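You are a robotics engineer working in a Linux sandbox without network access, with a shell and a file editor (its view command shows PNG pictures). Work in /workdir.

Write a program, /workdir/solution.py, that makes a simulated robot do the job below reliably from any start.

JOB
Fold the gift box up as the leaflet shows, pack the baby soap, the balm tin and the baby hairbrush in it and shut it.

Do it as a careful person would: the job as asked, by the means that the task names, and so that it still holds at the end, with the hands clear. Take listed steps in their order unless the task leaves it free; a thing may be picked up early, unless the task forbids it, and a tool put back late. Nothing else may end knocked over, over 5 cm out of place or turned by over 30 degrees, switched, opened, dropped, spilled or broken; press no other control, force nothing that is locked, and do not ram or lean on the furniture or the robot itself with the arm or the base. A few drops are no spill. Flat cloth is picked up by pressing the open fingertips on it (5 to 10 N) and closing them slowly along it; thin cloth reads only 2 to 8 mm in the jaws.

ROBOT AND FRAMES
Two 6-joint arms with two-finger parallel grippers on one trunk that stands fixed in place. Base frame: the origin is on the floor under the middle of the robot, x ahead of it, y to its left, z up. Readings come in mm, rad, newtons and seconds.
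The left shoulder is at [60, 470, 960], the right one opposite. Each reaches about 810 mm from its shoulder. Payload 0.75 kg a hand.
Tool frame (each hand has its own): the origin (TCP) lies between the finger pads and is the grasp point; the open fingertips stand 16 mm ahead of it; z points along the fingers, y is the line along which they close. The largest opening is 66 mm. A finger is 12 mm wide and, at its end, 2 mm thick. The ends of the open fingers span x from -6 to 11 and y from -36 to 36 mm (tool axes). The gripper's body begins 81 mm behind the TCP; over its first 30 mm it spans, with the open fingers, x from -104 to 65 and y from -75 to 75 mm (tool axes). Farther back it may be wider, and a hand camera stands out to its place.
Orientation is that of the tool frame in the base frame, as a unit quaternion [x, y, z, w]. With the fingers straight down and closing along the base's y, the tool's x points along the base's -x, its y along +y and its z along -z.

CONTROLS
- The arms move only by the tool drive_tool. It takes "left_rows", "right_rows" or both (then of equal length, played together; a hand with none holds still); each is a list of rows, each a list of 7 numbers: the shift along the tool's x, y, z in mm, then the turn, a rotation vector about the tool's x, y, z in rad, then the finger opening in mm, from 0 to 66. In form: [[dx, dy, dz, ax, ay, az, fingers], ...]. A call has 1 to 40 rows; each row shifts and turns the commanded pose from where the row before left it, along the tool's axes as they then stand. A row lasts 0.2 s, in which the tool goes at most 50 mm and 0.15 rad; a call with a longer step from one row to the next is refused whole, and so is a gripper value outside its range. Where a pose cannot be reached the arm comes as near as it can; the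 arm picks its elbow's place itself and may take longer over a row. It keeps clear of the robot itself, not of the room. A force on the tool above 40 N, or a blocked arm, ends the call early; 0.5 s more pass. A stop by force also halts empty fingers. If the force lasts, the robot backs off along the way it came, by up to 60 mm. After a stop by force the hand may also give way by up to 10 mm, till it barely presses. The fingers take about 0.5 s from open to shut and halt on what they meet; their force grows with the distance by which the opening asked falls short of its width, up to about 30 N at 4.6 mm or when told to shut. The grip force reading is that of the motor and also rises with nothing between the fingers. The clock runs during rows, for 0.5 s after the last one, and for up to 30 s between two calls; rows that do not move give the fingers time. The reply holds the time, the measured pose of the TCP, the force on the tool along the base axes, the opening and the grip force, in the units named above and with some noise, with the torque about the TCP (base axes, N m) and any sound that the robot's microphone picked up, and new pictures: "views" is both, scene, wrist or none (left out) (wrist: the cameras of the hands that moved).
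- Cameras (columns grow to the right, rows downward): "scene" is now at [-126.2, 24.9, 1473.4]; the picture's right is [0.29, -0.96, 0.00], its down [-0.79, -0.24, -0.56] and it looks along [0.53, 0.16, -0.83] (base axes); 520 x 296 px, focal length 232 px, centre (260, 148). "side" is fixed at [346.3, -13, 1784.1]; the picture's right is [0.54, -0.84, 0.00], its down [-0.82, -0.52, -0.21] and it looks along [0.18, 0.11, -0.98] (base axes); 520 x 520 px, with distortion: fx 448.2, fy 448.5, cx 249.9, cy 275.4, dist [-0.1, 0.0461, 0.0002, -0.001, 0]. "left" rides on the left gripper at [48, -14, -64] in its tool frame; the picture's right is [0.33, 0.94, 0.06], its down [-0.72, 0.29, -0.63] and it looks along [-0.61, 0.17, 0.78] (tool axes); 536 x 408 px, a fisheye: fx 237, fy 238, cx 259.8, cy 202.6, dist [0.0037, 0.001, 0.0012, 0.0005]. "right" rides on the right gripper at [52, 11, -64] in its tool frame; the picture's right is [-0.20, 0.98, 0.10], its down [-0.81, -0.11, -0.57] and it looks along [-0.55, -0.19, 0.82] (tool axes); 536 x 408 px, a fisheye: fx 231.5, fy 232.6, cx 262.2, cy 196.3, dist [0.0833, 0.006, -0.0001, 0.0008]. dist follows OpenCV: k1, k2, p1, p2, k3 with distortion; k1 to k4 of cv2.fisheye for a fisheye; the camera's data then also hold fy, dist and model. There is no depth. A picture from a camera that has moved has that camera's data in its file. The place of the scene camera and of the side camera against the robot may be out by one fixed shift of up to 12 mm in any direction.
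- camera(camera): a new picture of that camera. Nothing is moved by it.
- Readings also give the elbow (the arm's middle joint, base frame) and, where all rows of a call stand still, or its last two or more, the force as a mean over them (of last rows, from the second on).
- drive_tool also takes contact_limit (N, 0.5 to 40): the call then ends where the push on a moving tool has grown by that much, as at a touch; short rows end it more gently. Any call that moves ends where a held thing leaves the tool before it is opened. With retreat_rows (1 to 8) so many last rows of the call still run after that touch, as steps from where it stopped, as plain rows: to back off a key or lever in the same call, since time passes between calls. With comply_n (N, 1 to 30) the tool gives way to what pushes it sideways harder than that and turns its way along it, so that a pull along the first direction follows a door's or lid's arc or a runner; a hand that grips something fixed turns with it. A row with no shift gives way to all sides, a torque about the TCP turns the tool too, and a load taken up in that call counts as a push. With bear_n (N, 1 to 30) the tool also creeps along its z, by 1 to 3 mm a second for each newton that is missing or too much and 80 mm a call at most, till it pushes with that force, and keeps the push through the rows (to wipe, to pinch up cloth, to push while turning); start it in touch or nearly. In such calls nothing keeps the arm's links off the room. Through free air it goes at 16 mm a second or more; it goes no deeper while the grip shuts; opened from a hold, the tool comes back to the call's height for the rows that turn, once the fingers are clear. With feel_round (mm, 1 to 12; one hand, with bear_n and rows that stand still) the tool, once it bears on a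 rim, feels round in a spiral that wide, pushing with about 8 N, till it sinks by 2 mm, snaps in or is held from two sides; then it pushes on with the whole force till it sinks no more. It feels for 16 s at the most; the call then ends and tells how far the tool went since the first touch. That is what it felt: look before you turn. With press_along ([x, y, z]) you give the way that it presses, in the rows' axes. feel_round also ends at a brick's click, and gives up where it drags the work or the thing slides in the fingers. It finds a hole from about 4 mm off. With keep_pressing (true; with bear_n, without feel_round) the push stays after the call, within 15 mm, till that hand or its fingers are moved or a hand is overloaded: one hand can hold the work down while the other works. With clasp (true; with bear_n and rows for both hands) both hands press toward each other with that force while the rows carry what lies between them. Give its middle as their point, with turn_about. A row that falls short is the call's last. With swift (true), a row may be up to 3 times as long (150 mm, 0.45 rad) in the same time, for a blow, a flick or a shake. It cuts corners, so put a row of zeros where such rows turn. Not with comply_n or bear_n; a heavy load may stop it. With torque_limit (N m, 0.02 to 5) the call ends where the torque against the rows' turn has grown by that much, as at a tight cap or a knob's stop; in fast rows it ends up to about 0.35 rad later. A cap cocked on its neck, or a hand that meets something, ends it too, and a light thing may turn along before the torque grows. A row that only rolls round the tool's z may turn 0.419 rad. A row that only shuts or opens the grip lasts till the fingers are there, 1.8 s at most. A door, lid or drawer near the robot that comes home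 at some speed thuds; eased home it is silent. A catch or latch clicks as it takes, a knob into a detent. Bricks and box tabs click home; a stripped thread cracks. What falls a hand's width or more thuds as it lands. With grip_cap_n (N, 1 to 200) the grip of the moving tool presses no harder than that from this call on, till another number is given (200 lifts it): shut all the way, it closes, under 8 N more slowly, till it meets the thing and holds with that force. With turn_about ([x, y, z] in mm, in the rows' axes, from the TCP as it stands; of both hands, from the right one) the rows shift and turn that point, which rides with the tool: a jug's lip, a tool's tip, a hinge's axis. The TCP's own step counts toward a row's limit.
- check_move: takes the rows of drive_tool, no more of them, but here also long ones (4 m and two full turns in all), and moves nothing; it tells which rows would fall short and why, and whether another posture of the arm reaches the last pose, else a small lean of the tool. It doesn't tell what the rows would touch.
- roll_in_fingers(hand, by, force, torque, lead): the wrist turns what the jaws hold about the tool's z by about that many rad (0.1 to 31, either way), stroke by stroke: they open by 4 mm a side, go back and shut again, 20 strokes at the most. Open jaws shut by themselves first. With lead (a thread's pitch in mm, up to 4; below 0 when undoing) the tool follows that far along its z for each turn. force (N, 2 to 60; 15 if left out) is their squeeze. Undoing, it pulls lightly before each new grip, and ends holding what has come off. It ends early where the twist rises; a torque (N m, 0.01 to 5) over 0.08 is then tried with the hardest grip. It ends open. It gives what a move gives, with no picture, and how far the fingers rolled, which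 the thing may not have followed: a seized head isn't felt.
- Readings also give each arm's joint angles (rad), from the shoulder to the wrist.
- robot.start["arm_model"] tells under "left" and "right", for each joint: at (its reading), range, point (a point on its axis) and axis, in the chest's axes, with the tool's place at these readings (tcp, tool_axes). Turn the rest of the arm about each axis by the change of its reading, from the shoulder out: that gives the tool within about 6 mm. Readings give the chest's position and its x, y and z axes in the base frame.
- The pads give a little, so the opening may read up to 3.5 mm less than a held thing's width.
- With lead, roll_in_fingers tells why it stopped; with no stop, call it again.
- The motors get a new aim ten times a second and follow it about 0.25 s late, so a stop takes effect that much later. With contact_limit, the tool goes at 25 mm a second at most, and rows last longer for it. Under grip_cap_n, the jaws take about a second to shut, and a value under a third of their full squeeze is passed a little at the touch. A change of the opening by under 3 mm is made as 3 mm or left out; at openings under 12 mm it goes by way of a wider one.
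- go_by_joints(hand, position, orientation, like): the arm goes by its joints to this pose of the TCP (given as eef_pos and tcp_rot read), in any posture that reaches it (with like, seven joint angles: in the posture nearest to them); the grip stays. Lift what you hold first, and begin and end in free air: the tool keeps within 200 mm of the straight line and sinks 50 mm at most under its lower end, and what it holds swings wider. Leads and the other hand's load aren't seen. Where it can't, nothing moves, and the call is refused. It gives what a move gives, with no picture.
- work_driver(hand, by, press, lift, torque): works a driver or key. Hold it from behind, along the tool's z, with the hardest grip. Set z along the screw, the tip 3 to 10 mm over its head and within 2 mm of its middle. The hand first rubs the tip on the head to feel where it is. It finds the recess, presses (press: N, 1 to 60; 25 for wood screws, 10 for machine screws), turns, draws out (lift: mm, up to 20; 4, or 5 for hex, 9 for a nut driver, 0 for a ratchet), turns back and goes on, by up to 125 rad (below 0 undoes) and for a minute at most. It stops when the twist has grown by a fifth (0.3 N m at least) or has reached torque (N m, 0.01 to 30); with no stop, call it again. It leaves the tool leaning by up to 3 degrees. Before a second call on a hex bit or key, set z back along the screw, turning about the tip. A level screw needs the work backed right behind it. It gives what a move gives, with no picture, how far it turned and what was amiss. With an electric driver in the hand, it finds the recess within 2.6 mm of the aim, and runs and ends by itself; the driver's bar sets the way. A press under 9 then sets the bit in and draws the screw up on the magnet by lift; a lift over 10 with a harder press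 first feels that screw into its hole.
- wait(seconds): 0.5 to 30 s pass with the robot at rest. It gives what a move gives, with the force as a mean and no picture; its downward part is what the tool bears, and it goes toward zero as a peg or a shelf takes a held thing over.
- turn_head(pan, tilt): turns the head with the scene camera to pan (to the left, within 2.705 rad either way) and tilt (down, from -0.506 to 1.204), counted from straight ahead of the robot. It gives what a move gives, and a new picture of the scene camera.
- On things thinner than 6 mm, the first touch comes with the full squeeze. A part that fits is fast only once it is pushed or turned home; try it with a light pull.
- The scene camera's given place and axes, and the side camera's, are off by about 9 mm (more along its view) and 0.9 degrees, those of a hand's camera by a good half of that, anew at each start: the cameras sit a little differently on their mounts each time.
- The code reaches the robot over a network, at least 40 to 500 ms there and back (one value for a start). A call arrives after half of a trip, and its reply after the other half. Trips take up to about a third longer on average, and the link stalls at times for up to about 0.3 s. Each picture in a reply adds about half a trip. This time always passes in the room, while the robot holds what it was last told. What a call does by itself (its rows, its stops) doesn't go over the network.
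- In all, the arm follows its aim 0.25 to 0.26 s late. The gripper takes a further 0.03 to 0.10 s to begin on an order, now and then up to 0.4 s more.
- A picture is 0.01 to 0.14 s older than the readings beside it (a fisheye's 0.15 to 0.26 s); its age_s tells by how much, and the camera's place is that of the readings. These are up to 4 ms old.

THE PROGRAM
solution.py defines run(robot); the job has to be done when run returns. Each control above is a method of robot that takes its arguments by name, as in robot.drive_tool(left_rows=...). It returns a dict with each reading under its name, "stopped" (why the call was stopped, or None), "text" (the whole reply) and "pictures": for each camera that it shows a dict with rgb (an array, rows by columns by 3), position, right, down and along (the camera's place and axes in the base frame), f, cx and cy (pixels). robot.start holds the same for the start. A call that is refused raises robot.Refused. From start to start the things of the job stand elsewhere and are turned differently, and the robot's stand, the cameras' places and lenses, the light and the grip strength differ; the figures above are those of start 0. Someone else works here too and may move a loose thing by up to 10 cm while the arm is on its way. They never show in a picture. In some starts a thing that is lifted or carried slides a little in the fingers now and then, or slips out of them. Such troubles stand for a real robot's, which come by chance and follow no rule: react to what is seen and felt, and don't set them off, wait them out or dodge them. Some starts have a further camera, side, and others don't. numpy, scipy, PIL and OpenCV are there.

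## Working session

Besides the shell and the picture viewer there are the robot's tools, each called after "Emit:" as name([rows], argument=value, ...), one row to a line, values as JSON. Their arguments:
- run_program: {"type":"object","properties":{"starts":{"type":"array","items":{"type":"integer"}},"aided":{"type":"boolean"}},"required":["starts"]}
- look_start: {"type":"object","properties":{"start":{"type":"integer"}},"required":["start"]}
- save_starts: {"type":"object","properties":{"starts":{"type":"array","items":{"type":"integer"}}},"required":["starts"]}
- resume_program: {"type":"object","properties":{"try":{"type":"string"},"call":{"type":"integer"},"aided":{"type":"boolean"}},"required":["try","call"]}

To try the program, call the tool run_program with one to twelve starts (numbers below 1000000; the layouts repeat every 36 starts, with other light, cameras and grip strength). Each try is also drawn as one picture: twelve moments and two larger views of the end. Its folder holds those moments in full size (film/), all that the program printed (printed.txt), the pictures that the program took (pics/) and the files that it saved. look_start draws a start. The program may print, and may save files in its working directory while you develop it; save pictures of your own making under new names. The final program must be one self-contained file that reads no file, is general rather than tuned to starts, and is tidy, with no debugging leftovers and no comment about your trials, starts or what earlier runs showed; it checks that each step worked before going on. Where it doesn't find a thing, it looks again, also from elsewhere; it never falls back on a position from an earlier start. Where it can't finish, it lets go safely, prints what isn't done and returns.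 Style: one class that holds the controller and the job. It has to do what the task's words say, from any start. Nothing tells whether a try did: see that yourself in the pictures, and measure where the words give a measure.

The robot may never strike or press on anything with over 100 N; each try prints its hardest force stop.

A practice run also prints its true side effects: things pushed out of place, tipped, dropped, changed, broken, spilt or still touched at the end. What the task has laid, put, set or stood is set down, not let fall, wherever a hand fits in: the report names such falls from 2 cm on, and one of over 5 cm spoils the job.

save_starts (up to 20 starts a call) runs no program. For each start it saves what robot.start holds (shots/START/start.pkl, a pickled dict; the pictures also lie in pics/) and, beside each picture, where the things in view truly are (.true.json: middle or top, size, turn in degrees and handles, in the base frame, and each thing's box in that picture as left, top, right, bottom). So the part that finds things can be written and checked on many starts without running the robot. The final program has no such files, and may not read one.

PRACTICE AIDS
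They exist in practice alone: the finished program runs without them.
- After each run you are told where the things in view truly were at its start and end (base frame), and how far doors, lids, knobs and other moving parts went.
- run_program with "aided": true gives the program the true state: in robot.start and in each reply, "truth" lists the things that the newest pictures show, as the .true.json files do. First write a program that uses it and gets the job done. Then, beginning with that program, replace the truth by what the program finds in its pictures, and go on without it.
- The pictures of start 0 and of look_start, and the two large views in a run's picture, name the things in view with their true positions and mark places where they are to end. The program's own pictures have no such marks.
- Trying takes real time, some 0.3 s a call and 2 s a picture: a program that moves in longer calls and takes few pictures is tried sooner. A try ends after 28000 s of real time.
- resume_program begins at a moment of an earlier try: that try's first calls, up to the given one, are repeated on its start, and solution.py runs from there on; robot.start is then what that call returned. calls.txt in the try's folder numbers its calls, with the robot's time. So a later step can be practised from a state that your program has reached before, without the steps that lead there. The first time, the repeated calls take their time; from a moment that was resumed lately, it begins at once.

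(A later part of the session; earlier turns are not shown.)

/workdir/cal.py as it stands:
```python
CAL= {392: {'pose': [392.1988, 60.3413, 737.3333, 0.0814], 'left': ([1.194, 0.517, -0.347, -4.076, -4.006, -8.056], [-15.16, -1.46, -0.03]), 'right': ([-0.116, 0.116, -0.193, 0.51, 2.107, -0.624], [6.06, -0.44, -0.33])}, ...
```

```bash
cd /workdir && ls && wc -l src/* && cat mk2.sh
```

```text
cal.py
dev.py
dev2.py
dry.py
e1.py
e10.py
e11.py
e12.py
e2.py
e3.py
e4.py
e5.py
e6.py
e7.py
e8.py
e9.py
kin.py
lib0.py
mk.sh
mk2.sh
pics
runs
shots
show.py
solution.py
src
start0
tmp
vis.py
x.py
  205 src/a_geom.py
   46 src/aid.py
  239 src/c_ctrl.py
  109 src/e_fold.py
  599 total
cat src/a_geom.py src/c_ctrl.py src/e_fold.py src/aid.py $1 > solution.py
```

```bash
cd /workdir && cat src/a_geom.py
```

```text
"""Folds a roll-end gift box, packs three things in it and shuts it, with two soft arms.

Lengths are in mm, forces in N and hinge angles in degrees. The box frame has its origin in
the middle of the box's floor, y toward the lid and z up.
"""
from collections import namedtuple
from itertools import product

import cv2
import numpy as np
from scipy.ndimage import map_coordinates
from scipy.optimize import least_squares
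from scipy.spatial import cKDTree
from scipy.spatial.distance import cdist
from scipy.spatial.transform import Rotation

X, Y, Z = np.eye(3)
ZERO = np.zeros(3)

# The arms.
ARMS = ("left", "right")
OTHER = {"left": "right", "right": "left"}
MIRROR = {"left": -1.0, "right": 1.0}
SHOULDER = {"left": np.array([60.0, 470, 960]), "right": np.array([60.0, -470, 960])}
UPPER_ARM, FOREARM, HAND, CRANK = np.hypot(300, 59.55), 300.0, 199.74, np.arctan2(59.55, 300)
JOINT_LOW = np.array([-1.6, -1.2, 0.55, -2.3, 0.25, -2.9])    # off the stops and the singular postures
JOINT_HIGH = np.array([1.9, 1.17, 2.9, 2.3, 2.1, 2.9])
STIFFNESS = np.array([70, 265, 270, 80, 90, 40]) * 1e3        # N mm per rad
PARKED = np.array([0.25, -0.55, 2.0, 0.0, 1.6, 0.0])
TIP = np.array([3.5, 0.0, 16.0])                              # between the fingers' ends, tool frame
PLATE_EDGE, PLATE_TOP = 195.0, 835.0                          # the plate that carries the arms

# Where the fingertips are to be, how the hand is turned and opened, and how it pushes there.
Way = namedtuple("Way", "tip rot grip push", defaults=(0.0, ZERO))
Panel = namedtuple("Panel", "parent hinge axis outline")


def mirrored(outline):
    return [(-x, y) for x, y in outline[::-1]]


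def whole(half):
    return half + mirrored(half)


# The blank.
CARD = 3.0
SIDE = [(86.5, -88.2), (135.5, -88.2), (135.5, 88.2), (86.5, 88.2)]
FRONT_EAR = [(90.5, -147.3), (123.5, -147.3), (133.6, -127.4), (133.6, -88.2), (90.5, -88.2)]
BACK_EAR = [(90.5, 88.2), (133.6, 88.2), (133.6, 126.1), (123.5, 146.1), (90.5, 146.1)]
WING = [(82, 147.5), (96.6, 153.7), (108.8, 167.3), (122.8, 192.9), (122.8, 292.6), (82, 309)]
PANELS = {
    "floor": Panel(None, None, None, whole([(86.5, -91.6), (86.5, 91.5)])),
    "left side": Panel("floor", -86.5 * X, Y, mirrored(SIDE)),
    "right side": Panel("floor", 86.5 * X, -Y, SIDE),
    "left front ear": Panel("left side", -88.2 * Y, -X, mirrored(FRONT_EAR)),
    "right front ear": Panel("right side", -88.2 * Y, -X, FRONT_EAR),
    "left back ear": Panel("left side", 88.2 * Y, X, mirrored(BACK_EAR)),
    "right back ear": Panel("right side", 88.2 * Y, X, BACK_EAR),
    "front wall": Panel("floor", -91.6 * Y, -X, whole([(87.5, -140.7), (87.5, -91.6)])),
    "wall top": Panel("front wall", -140.7 * Y, -X, whole([(84, -147.5), (84, -140.7)])),
    "inner wall": Panel("wall top", -147.5 * Y, -X, whole(
        [(29.8, -193.6), (31.8, -196.5), (63.3, -196.5), (65.3, -193.6), (80.8, -193.6), (83.6, -147.5)])),
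    "back wall": Panel("floor", 91.5 * Y, X, whole([(87.5, 91.5), (87.5, 140.5)])),
    "lid": Panel("back wall", 140.5 * Y, X, whole([(82, 140.5), (82, 315.9)])),
    "left wing": Panel("lid", -82 * X, Y, mirrored(WING)),
    "right wing": Panel("lid", 82 * X, -Y, WING),
    "flap": Panel("lid", 313.8 * Y, X, whole([(77.8, 313.8), (65.1, 356)])),
}


def unit(v):
    return v / (np.linalg.norm(v, axis=-1, keepdims=True) + 1e-12)


def spin(axis, angle):
    """Rotation matrices about a unit axis, for one angle in rad or an array of them."""
    k = np.array([[0, -axis[2], axis[1]], [axis[2], 0, -axis[0]], [-axis[1], axis[0], 0]])
    angle = np.asarray(angle)[..., None, None]
    return np.eye(3) + np.sin(angle) * k + (1 - np.cos(angle)) * (k @ k)


def turn(axis, degrees):
    return spin(axis, np.radians(degrees))


def rotvec(matrix):
    return Rotation.from_matrix(matrix).as_rotvec()


def bearing(v):
    return np.degrees(np.arctan2(v[1], v[0]))


def pointing(heading, lean=0.0, sway=0.0, roll=0.0):
    """Fingers down, with their ends leant toward a heading and swayed to its left, rolled about themselves."""
    return turn(Z, heading) @ turn(Y, -lean) @ turn(X, sway) @ turn(Z, roll) @ np.diag([-1.0, 1, -1])


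def forward(arm, q):
    """TCP, tool axes, joint places and joint axes for joint angles q of shape (..., 6)."""
    m, q = MIRROR[arm], np.moveaxis(q, -1, 0)
    waist = spin(Z, m * q[0])
    elbow = SHOULDER[arm] + (waist @ spin(Y, q[1] + CRANK))[..., 2] * UPPER_ARM
    fore = waist @ spin(Y, q[1] + q[2]) @ spin(Z, m * q[3])
    wrist = elbow + fore[..., 2] * FOREARM
    rot = fore @ spin(Y, q[4]) @ spin(Z, m * q[5])
    shoulder = np.broadcast_to(SHOULDER[arm], wrist.shape)
    places = np.stack([shoulder, shoulder, elbow, wrist, wrist, wrist], -2)
    axes = np.stack([m * waist[..., 2], waist[..., 1], waist[..., 1],
                     m * fore[..., 2], fore[..., 1], m * rot[..., 2]], -2)
    return wrist + rot[..., 2] * HAND, rot, places, axes


def inverse(arm, tcp, rot):
    """Joint angles, elbow up and wrist bent down; a pose out of reach gives a straight elbow."""
    m, d = MIRROR[arm], tcp - rot[..., 2] * HAND - SHOULDER[arm]
    span = np.linalg.norm(d, axis=-1)
    waist, slope = np.arctan2(d[..., 1], d[..., 0]), np.arccos(d[..., 2] / span)
    upper = slope - np.arccos(np.clip((UPPER_ARM ** 2 + span ** 2 - FOREARM ** 2) / (2 * UPPER_ARM * span), -1, 1))
    fore = slope + np.arccos(np.clip((FOREARM ** 2 + span ** 2 - UPPER_ARM ** 2) / (2 * FOREARM * span), -1, 1))
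    w = np.swapaxes(spin(Z, waist) @ spin(Y, fore), -1, -2) @ rot
    return np.stack([m * waist, upper - CRANK, fore - upper + CRANK, m * np.arctan2(w[..., 1, 2], w[..., 0, 2]),
                     np.arccos(np.clip(w[..., 2, 2], -1, 1)), m * np.arctan2(w[..., 2, 1], -w[..., 2, 0])], -1)


def hand_balls():
    """Balls that cover a hand: x, y, z, radius, and the share of the opening by which y grows."""
    balls = [(3.5 - 0.07 * d, s * (0.8 + 0.2 * d), 16 - d, 3.5 + 0.27 * d, s / 2)
             for d in (8, 20, 36, 56, 80) for s in (-1, 1)]
    balls += [(-7, s * 20, -92, 27, s / 2) for s in (-1, 1)]
    balls += [(-7, y, -100, 30, 0) for y in (-36, 0, 36)]
    balls += [(-82, 0, -104, 31, 0), (-50, 0, -112, 22, 0), (52, 0, -74, 27, 0),
              (0, 0, -135, 38, 0), (0, 0, -190, 38, 0)]
    return np.array(balls)


HAND_BALLS = hand_balls()
FINGER_BALLS = 8                                              # the first balls, which may touch the work
FOREARM_BALLS = np.linspace(0.15, 1, 6)[:, None]
RADII = np.r_[HAND_BALLS[:, 3], np.full(len(FOREARM_BALLS), 38.0)]


def panel_frames(pose, angles):
    """For each panel the rotation and shift that take its flat outline to where it now is."""
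    frames = {"floor": (spin(Z, pose[3]), np.array(pose[:3], float))}
    for name, panel in list(PANELS.items())[1:]:
        rot, shift = frames[panel.parent]
        fold = turn(panel.axis, angles.get(name, 0.0))
        frames[name] = (rot @ fold, shift + rot @ (panel.hinge - fold @ panel.hinge))
    return frames


def card_distance(points, frames):
    """Distance from points to the nearest of these panels, each taken as a rectangle."""
    nearest = np.full(points.shape[:-1], np.inf)
    for name, (rot, shift) in frames.items():
        outline = np.pad(PANELS[name].outline, ((0, 0), (0, 1)))
        local = (points - shift) @ rot
        nearest = np.minimum(nearest, np.linalg.norm(local - np.clip(local, outline.min(0), outline.max(0)), axis=-1))
    return nearest


class Setback(Exception):
    """A step did not go as planned."""


def overhang(rot):
    """How far the lowest corner of a fingertip lies below the middle of its inner edge."""
    return 4.85 * abs(rot[2, 0]) + 1.56 * abs(rot[2, 1])


def crowding(room):
    """The cost of having only so much room."""
    return np.where(room > 3, (np.maximum(30 - room, 0) / 8) ** 2, np.inf)


HOLD_POSTURES = np.array(list(product((0, 15, 30, 42, 52), (-25, 0, 25), range(-135, 136, 45)))).T
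HOLD_TURNS = pointing(0, *HOLD_POSTURES)
HOLD_COSTS = (HOLD_POSTURES[0] / 35) ** 2 + (HOLD_POSTURES[1] / 30) ** 2 + (HOLD_POSTURES[2] / 150) ** 2

# A finger's way round the crease of a panel that starts flat on the table.
Fold = namedtuple("Fold", "hinge out width torque rot")
CREASE_TORQUE = 1.2                                           # N mm for each mm of crease
FOLD_GRIP = 34.0
# Middle of the crease, way out, width, length of the crease, places along the edge, spots to hold.
FLAT_FOLDS = {
    "left side": (-86.5 * X, -X, 49, 176, [-70, -35, 0, 35, 70], list(product((20, 50), range(-70, 71, 35)))),
    "right side": (86.5 * X, X, 49, 176, [-70, -35, 0, 35, 70], list(product((-20, -50), range(-70, 71, 35)))),
    "inner wall": (-144 * Y, -Y, 49.6, 168, [-15, 15], list(product((-30, 0, 30), (-108,)))),
    "left wing": (-82 * X + 243 * Y, -X, 40.8, 162, [-38, 0, 38], list(product((20, 50), range(180, 301, 30)))),
    "right wing": (82 * X + 243 * Y, X, 40.8, 162, [-38, 0, 38], list(product((-20, -50), range(180, 301, 30)))),
    "flap": (313.8 * Y, Y, 42.2, 156, [-35, 0, 35], list(product((-35, 0, 35), (200, 225)))),
}


def on_arc(fold, angle, radius, thrust=0.0, bending=1.0, lift=0.0, press=0.0):
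    """The way that has the outer finger at this angle and radius, thrusting at the crease and bending it."""
    c, s = np.cos(np.radians(angle)), np.sin(np.radians(angle))
    radial, ahead = c * fold.out + s * Z, c * Z - s * fold.out
    outward = fold.rot[:, 1] * np.sign(fold.rot[:, 1] @ fold.out)
    height = overhang(fold.rot) - c * CARD / 2 + lift
    return Way(fold.hinge + radius * radial + height * Z - outward * FOLD_GRIP / 2, fold.rot, FOLD_GRIP,
               bending * fold.torque / radius * ahead - thrust * radial - press * Z)
```

```bash
cd /workdir && cat src/c_ctrl.py
```

```text
class GiftBoxJob:
    """The controller of the two arms, and the job."""

    def __init__(self, robot):
        self.robot, self.reading = robot, robot.start
        self.offsets = {arm: np.zeros(6) for arm in ARMS}     # true joint angles less the read ones
        self.shift = {arm: np.zeros(3) for arm in ARMS}       # true place of the arm less the stated one
        self.slack = {arm: np.array([[-2, -15, -9, -3, -4, -3], [2, 9, 5, 3, 4, 3]]) * 1e-3 for arm in ARMS}
        self.grip = {arm: float(np.clip(self.reading[arm + "_grip_width"], 0, 66)) for arm in ARMS}
        self.aim, self.push, self.trim, self.sense, self.command = {}, {}, {}, {}, {}
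        for arm in ARMS:
            self.take_over(arm)
        self.pose = None                                      # the box: x, y, z and yaw in rad
        self.angles = {name: 0.0 for name in PANELS}
        self.things = {}
        self.leaflet = np.zeros((0, 3))

    # ---- Where the arms are

    def joints(self, arm):
        return np.delete(np.array(self.reading[arm + "_joint angles"], float), 2)

    def take_over(self, arm):
        """Go on from where the arm is measured to be."""
        self.aim[arm], self.push[arm] = self.joints(arm), ZERO
        self.trim[arm], self.sense[arm] = np.zeros(6), np.zeros(6)
        self.command[arm] = (np.array(self.reading[arm + "_eef_pos"], float),
                             Rotation.from_quat(self.reading[arm + "_tcp_rot"]).as_matrix())

    def fingertips(self, arm, q=None):
        """The true place of the fingertips and the true tool axes, now or at read joint angles q."""
        tcp, rot, _, _ = forward(arm, (self.joints(arm) if q is None else q) + self.offsets[arm])
        return tcp + rot @ TIP + self.shift[arm], rot

    def solve(self, arm, tip, rot):
        return inverse(arm, tip - rot @ TIP - self.shift[arm], rot) - self.offsets[arm]

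    def in_room(self, way):
        rot = spin(Z, self.pose[3])
        return Way(self.pose[:3] + rot @ way.tip, rot @ way.rot, way.grip, rot @ way.push)

    def in_box(self, point):
        return (point - self.pose[:3]) @ spin(Z, self.pose[3])

    def tip_in_box(self, arm):
        return self.in_box(self.fingertips(arm)[0])

    # ---- Driving the soft joints

    def drive(self, steps, **options):
        """Play steps (joint angles, opening, push, trim), leading each joint by its load and its friction."""
        count = max(len(s) for s in steps.values())
        for first in range(0, count, 40):
            rows = {arm + "_rows": [self.row(arm, *s[min(i, len(s) - 1)]) for i in range(first, min(count, first + 40))]
                    for arm, s in steps.items()}
            self.reading = self.robot.drive_tool(**rows, **options)
            if self.reading["stopped"]:
                for arm in ARMS:
                    if arm in steps or arm + " hand" in self.reading["stopped"]:
                        self.take_over(arm)
                raise Setback(self.reading["stopped"])

    def row(self, arm, q, grip, push, trim):
        tcp, rot, places, axes = forward(arm, q)
        load = np.cross(axes, tcp + rot @ TIP - places) @ push / STIFFNESS
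        self.sense[arm] = np.clip(self.sense[arm] + (q - self.aim[arm]) / 0.0015, -1, 1)
        self.aim[arm], self.grip[arm], self.push[arm], self.trim[arm] = q, grip, push, trim
        low, high = self.slack[arm]
        tcp, rot, _, _ = forward(arm, q + load + trim + low + (high - low) * (self.sense[arm] + 1) / 2)
        place, axes = self.command[arm]
        step, twist = (tcp - place) @ axes, rotvec(axes.T @ rot)
        step, twist = step / max(1, np.linalg.norm(step) / 49.5), twist / max(1, np.linalg.norm(twist) / 0.149)
        self.command[arm] = place + axes @ step, axes @ Rotation.from_rotvec(twist).as_matrix()
        return [*map(float, step), *map(float, twist), float(np.clip(grip, 0, 66))]

    def steps(self, arm, ways, pace, keep_trim):
        tip, rot = self.fingertips(arm, self.aim[arm])
        push, steps = self.push[arm], []
        for way in map(self.in_room, ways):
            twist = rotvec(rot.T @ way.rot)
            count = int(np.ceil(max(np.linalg.norm(way.tip - tip) / pace, np.linalg.norm(twist) / 0.08,
                                    np.linalg.norm(way.push - push) / 4, 1)))
            for t in np.arange(1, count + 1) / count:
                q = self.solve(arm, tip + t * (way.tip - tip), rot @ Rotation.from_rotvec(t * twist).as_matrix())
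                steps.append((q, way.grip, push + t * (way.push - push)))
            tip, rot, push = way.tip, way.rot, way.push
        fade = np.linspace(1, float(keep_trim), len(steps) + 1)[1:]
        return [(*step, share * self.trim[arm]) for step, share in zip(steps, fade)]

    def move(self, ways, pace=25.0, keep_trim=False, **options):
        """Take one hand or both in straight lines through ways given in the box frame."""
        self.drive({arm: self.steps(arm, w, pace, keep_trim) for arm, w in ways.items()}, **options)

    def miss(self, arm):
        """From where the fingertips are meant to be to where they are, along the box's axes."""
        return (self.fingertips(arm)[0] - self.fingertips(arm, self.aim[arm])[0]) @ spin(Z, self.pose[3])

    def settle(self, arm, within=1.2, tries=3):
        """In free air: learn the joints' friction from how far they lag, and make up for it."""
        for left in range(tries, -1, -1):
            lag, sense = self.aim[arm] - self.joints(arm), self.sense[arm]
            for j in np.flatnonzero(abs(sense) == 1):
                self.slack[arm][int(sense[j] > 0), j] += 0.7 * np.clip(lag[j], -0.01, 0.01)
            if not left or np.linalg.norm(self.miss(arm)) < within:
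                return
            self.sense[arm] = np.where(abs(lag) > 0.001, np.sign(lag), sense)
            self.drive({arm: [(self.aim[arm], self.grip[arm], self.push[arm], self.trim[arm])]})

    def track(self, arm, ways, pace=5.0):
        """Follow ways against a load that is not known well, trimming the joints by their lag after each."""
        for way in ways:
            self.move({arm: [way]}, pace, keep_trim=True)
            self.trim[arm] = np.clip(self.trim[arm] + 0.7 * (self.aim[arm] - self.joints(arm)), -0.05, 0.05)

    # ---- Choosing postures and routes

    def balls(self, arm, q, grip):
        tcp, rot, places, _ = forward(arm, q + self.offsets[arm])
        local = HAND_BALLS[:, :3] + np.asarray(grip)[..., None, None] * HAND_BALLS[:, 4:] * Y
        elbow, wrist = places[..., 2:3, :], places[..., 3:4, :]
        hand = tcp[..., None, :] + local @ np.swapaxes(rot, -1, -2)
        return np.concatenate([hand, wrist + FOREARM_BALLS * (elbow - wrist)], -2) + self.shift[arm]

    def clearance(self, balls, panels=(), touching=True):
        """Room between each ball and the table, the robot's plate, the leaflet, loose things and these panels."""
        over = np.stack([balls[..., 0] - PLATE_EDGE, balls[..., 2] - PLATE_TOP], -1)
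        room = np.linalg.norm(np.maximum(over, 0), axis=-1) + np.minimum(over.max(-1), 0)
        clutter = np.vstack([self.leaflet] + [outline_of(thing) for thing in self.things.values()])
        if len(clutter):
            room = np.minimum(room, cKDTree(clutter).query(balls, distance_upper_bound=90)[0])
        frames = panel_frames(self.pose, self.angles)
        work = np.minimum(balls[..., 2] - self.pose[2], card_distance(balls, {name: frames[name] for name in panels}))
        if touching:
            work[..., :FINGER_BALLS] += 25
        return np.minimum(room, work) - RADII

    def standing(self, but=()):
        """The panels that are off the table, but for these and what hangs on them."""
        frames, names, skipped = panel_frames(self.pose, self.angles), [], set(but)
        for name, panel in PANELS.items():
            if panel.parent in skipped:
                skipped.add(name)
            if name not in skipped and frames[name][0][2, 2] < 0.99:
                names.append(name)
        return names

    def rate(self, arm, options, panels):
        """Costs of options (own cost, ways, details) for an arm, infinite where one can't be done; and its balls."""
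        rot = spin(Z, self.pose[3])
        tips = np.array([[way.tip for way in option[1]] for option in options]) @ rot.T + self.pose[:3]
        q = self.solve(arm, tips, rot @ np.array([[way.rot for way in option[1]] for option in options]))
        spare = np.minimum(q - JOINT_LOW, JOINT_HIGH - q).min((1, 2))
        able = np.flatnonzero((spare > 0) & (abs(np.diff(q, axis=1)).max((1, 2), initial=0) < 2))
        if not len(able):
            return []
        balls = self.balls(arm, q[able], [[way.grip for way in options[i][1]] for i in able])
        room = self.clearance(balls, panels).min((1, 2))
        costs = np.array([options[i][0] for i in able]) + crowding(room) + 40 * np.maximum(0.15 - spare[able], 0)
        return [(costs[i], options[able[i]], balls[i]) for i in np.argsort(costs) if np.isfinite(costs[i])]

    def choose(self, options, panels=(), arms=ARMS):
        """The best arm and option for a step that one hand does alone."""
        best = [(*rated[0][:2], arm) for arm in arms if (rated := self.rate(arm, options, panels))]
        if not best:
            raise Setback("out of reach")
        _, option, arm = min(best, key=lambda b: b[0])
        return arm, option

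    def holds(self, arm, spots):
        """Options for pressing shut fingers on one of these spots."""
        options = []
        for spot in spots:
            heading = bearing(np.r_[spot, 0] - self.in_box(SHOULDER[arm]))
            rots = turn(Z, heading) @ HOLD_TURNS
            for rot, cost in zip(rots, HOLD_COSTS):
                tip = np.r_[spot, CARD / 2 + overhang(rot)]
                options.append((cost, [Way(tip + 70 * Z, rot), Way(tip, rot)], None))
        return options

    def pair(self, options, spots, moving, strain=None):
        """The best (cost, working arm, its option, the other's hold) for a step that moves a panel."""
        best = (np.inf,)
        for arm in ARMS:
            works = self.rate(arm, options, self.standing(but=[moving]))
            holds = works and self.rate(OTHER[arm], self.holds(OTHER[arm], spots), self.standing())
            if not holds:
                continue
            hold_costs = np.array([hold[0] for hold in holds])
            hold_spots = np.array([hold[1][1][1].tip for hold in holds])
            hold_balls = np.array([hold[2][1] for hold in holds]).reshape(-1, 3)
            for cost, option, balls in works[:30]:
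                if cost + hold_costs[0] >= best[0]:
                    break
                gaps = (cdist(hold_balls, balls.reshape(-1, 3)) - np.tile(RADII, len(balls))).min(1)
                total = cost + hold_costs + crowding((gaps.reshape(-1, len(RADII)) - RADII).min(1) - 5)
                if strain:
                    total += strain(option[2], hold_spots)
                if total.min() < best[0]:
                    best = (total.min(), arm, option[2], holds[total.argmin()][1][1])
        return best

    def route(self, arm, stops):
        path, last = [], self.aim[arm]
        for q in stops:
            tcp, rot, _, _ = forward(arm, np.linspace(last, q, 11))
            fastest = max(np.linalg.norm(np.diff(tcp, axis=0), axis=1).max() / 40,
                          np.linalg.norm(rotvec(np.swapaxes(rot[:-1], 1, 2) @ rot[1:]), axis=1).max() / 0.135)
            path += list(np.linspace(last, q, int(max(10 * fastest, abs(q - last).max() / 0.2)) + 2)[1:])
            last = q

    def travel(self, arm, goal, grip=None):
        """Go through free air to joint angles, over the top or by the parking place where the direct way is tight."""
        grip = self.grip[arm] if grip is None else grip
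        other = self.balls(OTHER[arm], self.joints(OTHER[arm]), self.grip[OTHER[arm]])

        def raised(q, by):
            return q - [0, by, 0, 0, 0, 0]

        def room(path):
            balls = self.balls(arm, path, np.full(len(path), max(grip, self.grip[arm])))
            apart = (np.linalg.norm(balls[:, :, None] - other, axis=-1) - RADII).min(-1) - RADII
            return np.minimum(self.clearance(balls, self.standing(), touching=False), apart).min(1)

        routes = [[goal]] + [[raised(self.aim[arm], by), *via, raised(goal, by), goal]
                             for via in ([], [PARKED]) for by in (0.15, 0.3, 0.5)] + [[PARKED, goal]]
        paths = [self.route(arm, stops) for stops in routes]
        enough = min(35, room(np.array([self.aim[arm], goal])).min() - 3)
        path = max(paths, key=lambda p: min(room(p).min(), enough) - 0.01 * len(p))
        self.drive({arm: [(q, grip, ZERO, np.zeros(6)) for q in path]})

    def reach(self, arm, way):
        way = self.in_room(way)
        self.travel(arm, self.solve(arm, way.tip, way.rot), way.grip)

    def park(self, arm):
        if abs(self.aim[arm] - PARKED).max() > 0.05:
            self.travel(arm, PARKED)
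```

```bash
cd /workdir && cat src/e_fold.py src/aid.py; ls *.py; cat dry.py
```

```text
    # ---- Folding

    def hold_down(self, arm, hold, force):
        above, down = hold
        self.reach(arm, above)
        self.move({arm: [down._replace(tip=down.tip + 7 * Z)]})
        self.settle(arm, within=2.5)
        down = down._replace(push=-force * Z)
        self.move({arm: [down]}, pace=4)
        return down

    def withdraw(self, arm, by=70.0):
        """Ease off where the hand is, then lift it."""
        tip, rot = self.fingertips(arm)
        here = Way(self.in_box(tip), spin(Z, -self.pose[3]) @ rot, self.grip[arm])
        self.move({arm: [here, here._replace(tip=here.tip + 10 * Z), here._replace(tip=here.tip + by * Z)]})

    def plan_flat_fold(self, name, angle=165):
        middle, out, width, length, places, spots = FLAT_FOLDS[name]
        along, options = np.cross(Z, out), []
        for place, sway, roll in product(places, (-32, -16, 0, 16, 32), (-90, 90)):
            fold = Fold(middle + place * along, out, width, CREASE_TORQUE * length,
                        pointing(bearing(-out), 8, sway, roll))
            ways = [on_arc(fold, 0, width + 9, lift=lift) for lift in (60, 0)]
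            ways += [on_arc(fold, a, width - 10) for a in (angle / 2, angle)] + [on_arc(fold, 70, width, lift=50)]
            options.append(((sway / 22) ** 2, ways, fold))
        return self.pair(options, spots, name, lambda fold, held: ((held - fold.hinge) @ along / 18) ** 2)

    def raise_edge(self, arm, fold, held, goal, thrust):
        """Catch a flat panel's edge with a fingertip and carry it up by friction; gives the angle reached."""
        edge, clear = fold.width - 0.5, fold.width + 8
        self.move({arm: [on_arc(fold, 0, clear, bending=0, lift=6)]})
        self.settle(arm)
        self.move({arm: [on_arc(fold, 0, clear, bending=0, press=4), on_arc(fold, 0, edge, 6, 0, press=5)]}, pace=3)
        self.move({arm: [on_arc(fold, 0, edge, thrust, 0, press=press) for press in (7, 11, 11, 7, 4)],
                   OTHER[arm]: [held._replace(push=held.push + 0.6 * thrust * fold.out)]}, pace=3)
        self.note("edge", arm)
        caught, angle, effort = self.tip_in_box(arm), 0.0, 0.0
        for _ in range(14):
            drift = self.tip_in_box(arm) - on_arc(fold, angle, edge).tip
            ways = [on_arc(fold, a, edge, thrust, np.interp(a, (0, 18, 45), (0.35, 1.5, 1.1)) + effort)
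                    for a in angle + np.array([3, 6, 9])]
            self.move({arm: [way._replace(tip=way.tip + drift) for way in ways]}, pace=4)
            lever = self.tip_in_box(arm) - caught + edge * fold.out
            self.note(f"{angle:.0f} {effort:.1f} {np.linalg.norm(lever):.0f}", arm)
            if np.hypot(lever @ fold.out, lever[2]) < edge - 9 or np.linalg.norm(self.miss(arm)) > 16:
                break
            gain = np.degrees(np.arctan2(lever[2], lever @ fold.out)) - angle
            angle, effort = angle + gain, effort + np.clip((7 - gain) / 20, -0.3, 0.3)
            if angle > goal:
                break
        self.move({arm: [on_arc(fold, max(angle - 5, 12), edge, bending=0), on_arc(fold, max(angle - 10, 12), clear, bending=0)],
                   OTHER[arm]: [held]}, pace=5)
        return angle

    def fold_flat_panel(self, name, angle):
        _, arm, fold, hold = self.plan_flat_fold(name)
        print(_, arm, fold.hinge, fold.rot[:, 2], hold[1].tip, hold[1].rot[:, 2])
        self.park(arm)
        held = self.hold_down(OTHER[arm], hold, 19)
        self.reach(arm, on_arc(fold, 0, fold.width + 9, lift=60))
        if not any(self.raise_edge(arm, fold, held, 38, thrust) > 28 for thrust in (12, 14)):
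            raise Setback(f"the {name} keeps slipping off the finger")
        self.note("ajar", arm)
        radius = fold.width - 11
        self.move({arm: [on_arc(fold, 3, fold.width + 6, bending=0)]}, pace=8)
        self.settle(arm, tries=1)
        self.move({arm: [on_arc(fold, 5, fold.width - 6, bending=0)]}, pace=5)
        for a in np.linspace(25, angle, 8):
            self.track(arm, [on_arc(fold, a, radius)])
        self.track(arm, [on_arc(fold, angle, radius)])
        self.note("end", arm)
        self.move({arm: [on_arc(fold, a, radius, bending=max(0, (a - 90) / 80)) for a in np.linspace(angle, 70, 6)[1:]]}, pace=8)
        self.withdraw(arm, 55)
        self.withdraw(OTHER[arm])

    def plan_ear(self, name, angle=134):
        side = PANELS[name].parent
        sx, sy = np.sign(PANELS[side].hinge[0]), np.sign(PANELS[name].hinge[1])
        slant = np.radians(self.angles[side])
        up = np.array([sx * np.cos(slant), 0, np.sin(slant)])
        inward = np.array([-sx * np.sin(slant), 0, np.cos(slant)])
        corner, options = PANELS[side].hinge + PANELS[name].hinge + 47 * up, []
        sweep = np.radians(np.linspace(min(self.angles[name], 60) - 34, angle, 8))
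        for heading, lean, roll in [(0, 0, r) for r in range(0, 360, 45)] + list(
                product(range(0, 360, 45), (15, 30), range(0, 360, 45))):
            rot = pointing(heading, lean, 0, roll)
            ways = [Way(corner + 39 * (np.cos(a) * sy * Y + np.sin(a) * inward) - 20 * rot[:, 2] / rot[2, 2], rot, 0.0,
                        (i > 0) * 1.5 * (np.cos(a) * inward - np.sin(a) * sy * Y)) for i, a in enumerate(sweep)]
            ways = [Way(ways[0].tip + 50 * Z, rot), *ways]
            options.append(((lean / 25) ** 2, [ways[i] for i in (0, 1, 3, 5, 8)], ways))
        spots = list(product((-45, 0, 45), -sy * np.array([0, 50, 116, 170])))
        return self.pair(options, spots, name, lambda _, held: (held[:, 1] / 110) ** 2)

    def fold_ear(self, name):
        _, arm, ways, hold = self.plan_ear(name)
        print(_, arm, ways[0].rot[:, 2], hold[1].tip, hold[1].rot[:, 2])
        self.park(arm)
        self.hold_down(OTHER[arm], hold, 14)
        self.reach(arm, ways[0])
        self.settle(arm, within=2.5)
        self.move({arm: ways[1:2]}, pace=15)
        self.move({arm: ways[2:-3]}, pace=8)
        self.track(arm, ways[-3:] + ways[-1:], pace=7)
        self.note("ear", arm)
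        self.move({arm: [way._replace(push=ZERO) for way in ways[-2:-6:-1]]}, pace=12)
        self.withdraw(arm, 55)
        self.withdraw(OTHER[arm])

import pickle, time
np.set_printoptions(precision=2, suppress=True, linewidth=200)
exec(open('/workdir/cal.py').read())
class Logged:
    def __init__(s, robot): s.robot=robot; s.start=robot.start; s.Refused=robot.Refused; s.log=[dict(tag='start',r=robot.start)]
    def __getattr__(s, name):
        def call(**k):
            r=getattr(s.robot,name)(**k); s.log.append(dict(tag=name,r=r))
            if name=='drive_tool':
                for l in r['text'].split('\n'):
                    if 'reach' in l or 'short' in l or 'sound' in l or 'heard' in l: print('   !',len(s.log)-1,l[:200])
            return r
        return call
def tname(n): return n[9:].replace('lid wing','wing').replace('lid flap','flap')
class Aided(GiftBoxJob):
    def __init__(s, robot, resume=None):
        super().__init__(Logged(robot))
        if resume:
            import glob
            L=pickle.load(open(glob.glob(f'/workdir/runs/{resume[0]}*')[0]+'/log.pkl','rb'))
            s.__dict__.update(eval([e for e in L if e['tag']==resume[1] and 'state' in e][-1]['state'],{**globals(),'array':lambda a,shape=None,dtype=None:np.array(a,dtype).reshape(shape or np.shape(a)),'float64':float,'uint8':np.uint8,'inf':np.inf}))
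            return
        x=[t for t in robot.start['truth'] if t['name']=='gift box'][0]['centre'][0]
        c=CAL[min(CAL,key=lambda k:abs(k-x))]; s.pose=np.array(c['pose'])
        for a in ARMS: s.offsets[a]=np.radians(c[a][0]); s.shift[a]=np.array(c[a][1])
    def mark(s, tag):
        with np.printoptions(precision=9,threshold=99999):
            s.robot.log[-1].update(tag=tag,state=repr({k:v for k,v in s.__dict__.items() if k not in('robot','reading','T')}))
        print('== mark',tag,len(s.robot.log)-1)
    def note(s, tag, arm=None, cams=None):
        s.T={}
        for c in cams or [arm or 'scene']:
            s.T.update({t['name']:t for t in s.robot.camera(camera=c)['truth']}); s.robot.log[-1]['tag']=tag
        I=lambda a:','.join('%.0f'%x for x in a); R=spin(Z,s.pose[3]); b=s.T.get('gift box')
        print(f'#{len(s.robot.log)-1}',tag,*[f"{a[0]}:m({I(s.miss(a))}) F({I(np.array(s.reading[a+'_force'])@R)})" for a in ([arm,OTHER[arm]] if arm else [])],
              *[f"{tname(n).replace('left ','L').replace('right ','R').replace(' ','')}={t['now']:.0f}" for n,t in sorted(s.T.items()) if 'now' in t and abs(t['now']-s.angles[tname(n)])>1.5],
              f"box({I(s.in_box(b['centre']))},{b['yaw']-np.degrees(s.pose[3]):.0f},t{b['tilt']})" if b and (abs(s.in_box(b['centre'])).max()>1.5 or b['tilt'] or abs(b['yaw']-np.degrees(s.pose[3]))>1) else '')
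    def look(s, tag='look'):
        s.note(tag,cams=['scene','side']); T=s.T
        M={'gift box':('centre',0,0),'gift box left side':('pivot',-86.5,0),'gift box right side':('pivot',86.5,0),'gift box front wall':('pivot',0,-91.6),'gift box back wall':('pivot',0,91.5)}
        K=[k for k in M if k in T];a=np.array([M[k][1:] for k in K]);b=np.array([T[k][M[k][0]][:2] for k in K])
        y=np.radians(T['gift box']['yaw']) if 'gift box' in T else s.pose[3]
        s.pose[[0,1,3]]=least_squares(lambda x:np.r_[(a@spin(Z,x[2])[:2,:2].T+x[:2]-b).ravel(),(x[2]-y)*(57 if 'gift box' in T else 1)],[0,0,y]).x
        s.angles.update({tname(n):t['now'] for n,t in T.items() if 'now' in t}); s.mark(tag)
    def save(s): pickle.dump(s.robot.log,open('log.pkl','wb'))
cal.py
dev.py
dev2.py
dry.py
e1.py
e10.py
e11.py
e12.py
e2.py
e3.py
e4.py
e5.py
e6.py
e7.py
e8.py
e9.py
kin.py
lib0.py
show.py
solution.py
vis.py
x.py
# kinematic dry run of solution.py: python3 dry.py START
import sys,pickle,json,time,os
exec(open('/workdir/solution.py').read());os.chdir('/workdir/tmp')
class Fake:
    Refused=RuntimeError
    def __init__(s,n):
        s.start=pickle.load(open(f'/workdir/shots/{n}/start.pkl','rb'));import glob
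        T=json.load(open(glob.glob(f'/workdir/shots/{n}/pics/*scene*.true.json')[0]));s.start['truth']=T if isinstance(T,list) else T['things']
        s.r=dict(s.start);s.rows=0
    def drive_tool(s,**k):
        r=s.r=dict(s.r);r['stopped']=None;r['text']=''
        for a in ARMS:
            p=np.array(r[a+'_eef_pos']);R=Rotation.from_quat(r[a+'_tcp_rot']).as_matrix()
            for w in k.get(a+'_rows',[]): p=p+R@w[:3];R=R@Rotation.from_rotvec(w[3:6]).as_matrix();r[a+'_grip_width']=w[6];s.rows+=1
            r[a+'_eef_pos']=p;r[a+'_tcp_rot']=Rotation.from_matrix(R).as_quat();r[a+'_joint angles']=np.insert(inverse(a,p,R),2,0)
        return r
    def camera(s,camera): return s.start
f=Fake(int(sys.argv[1]));t=time.time();run(f);print('cpu',time.time()-t,'rows',f.rows)
```

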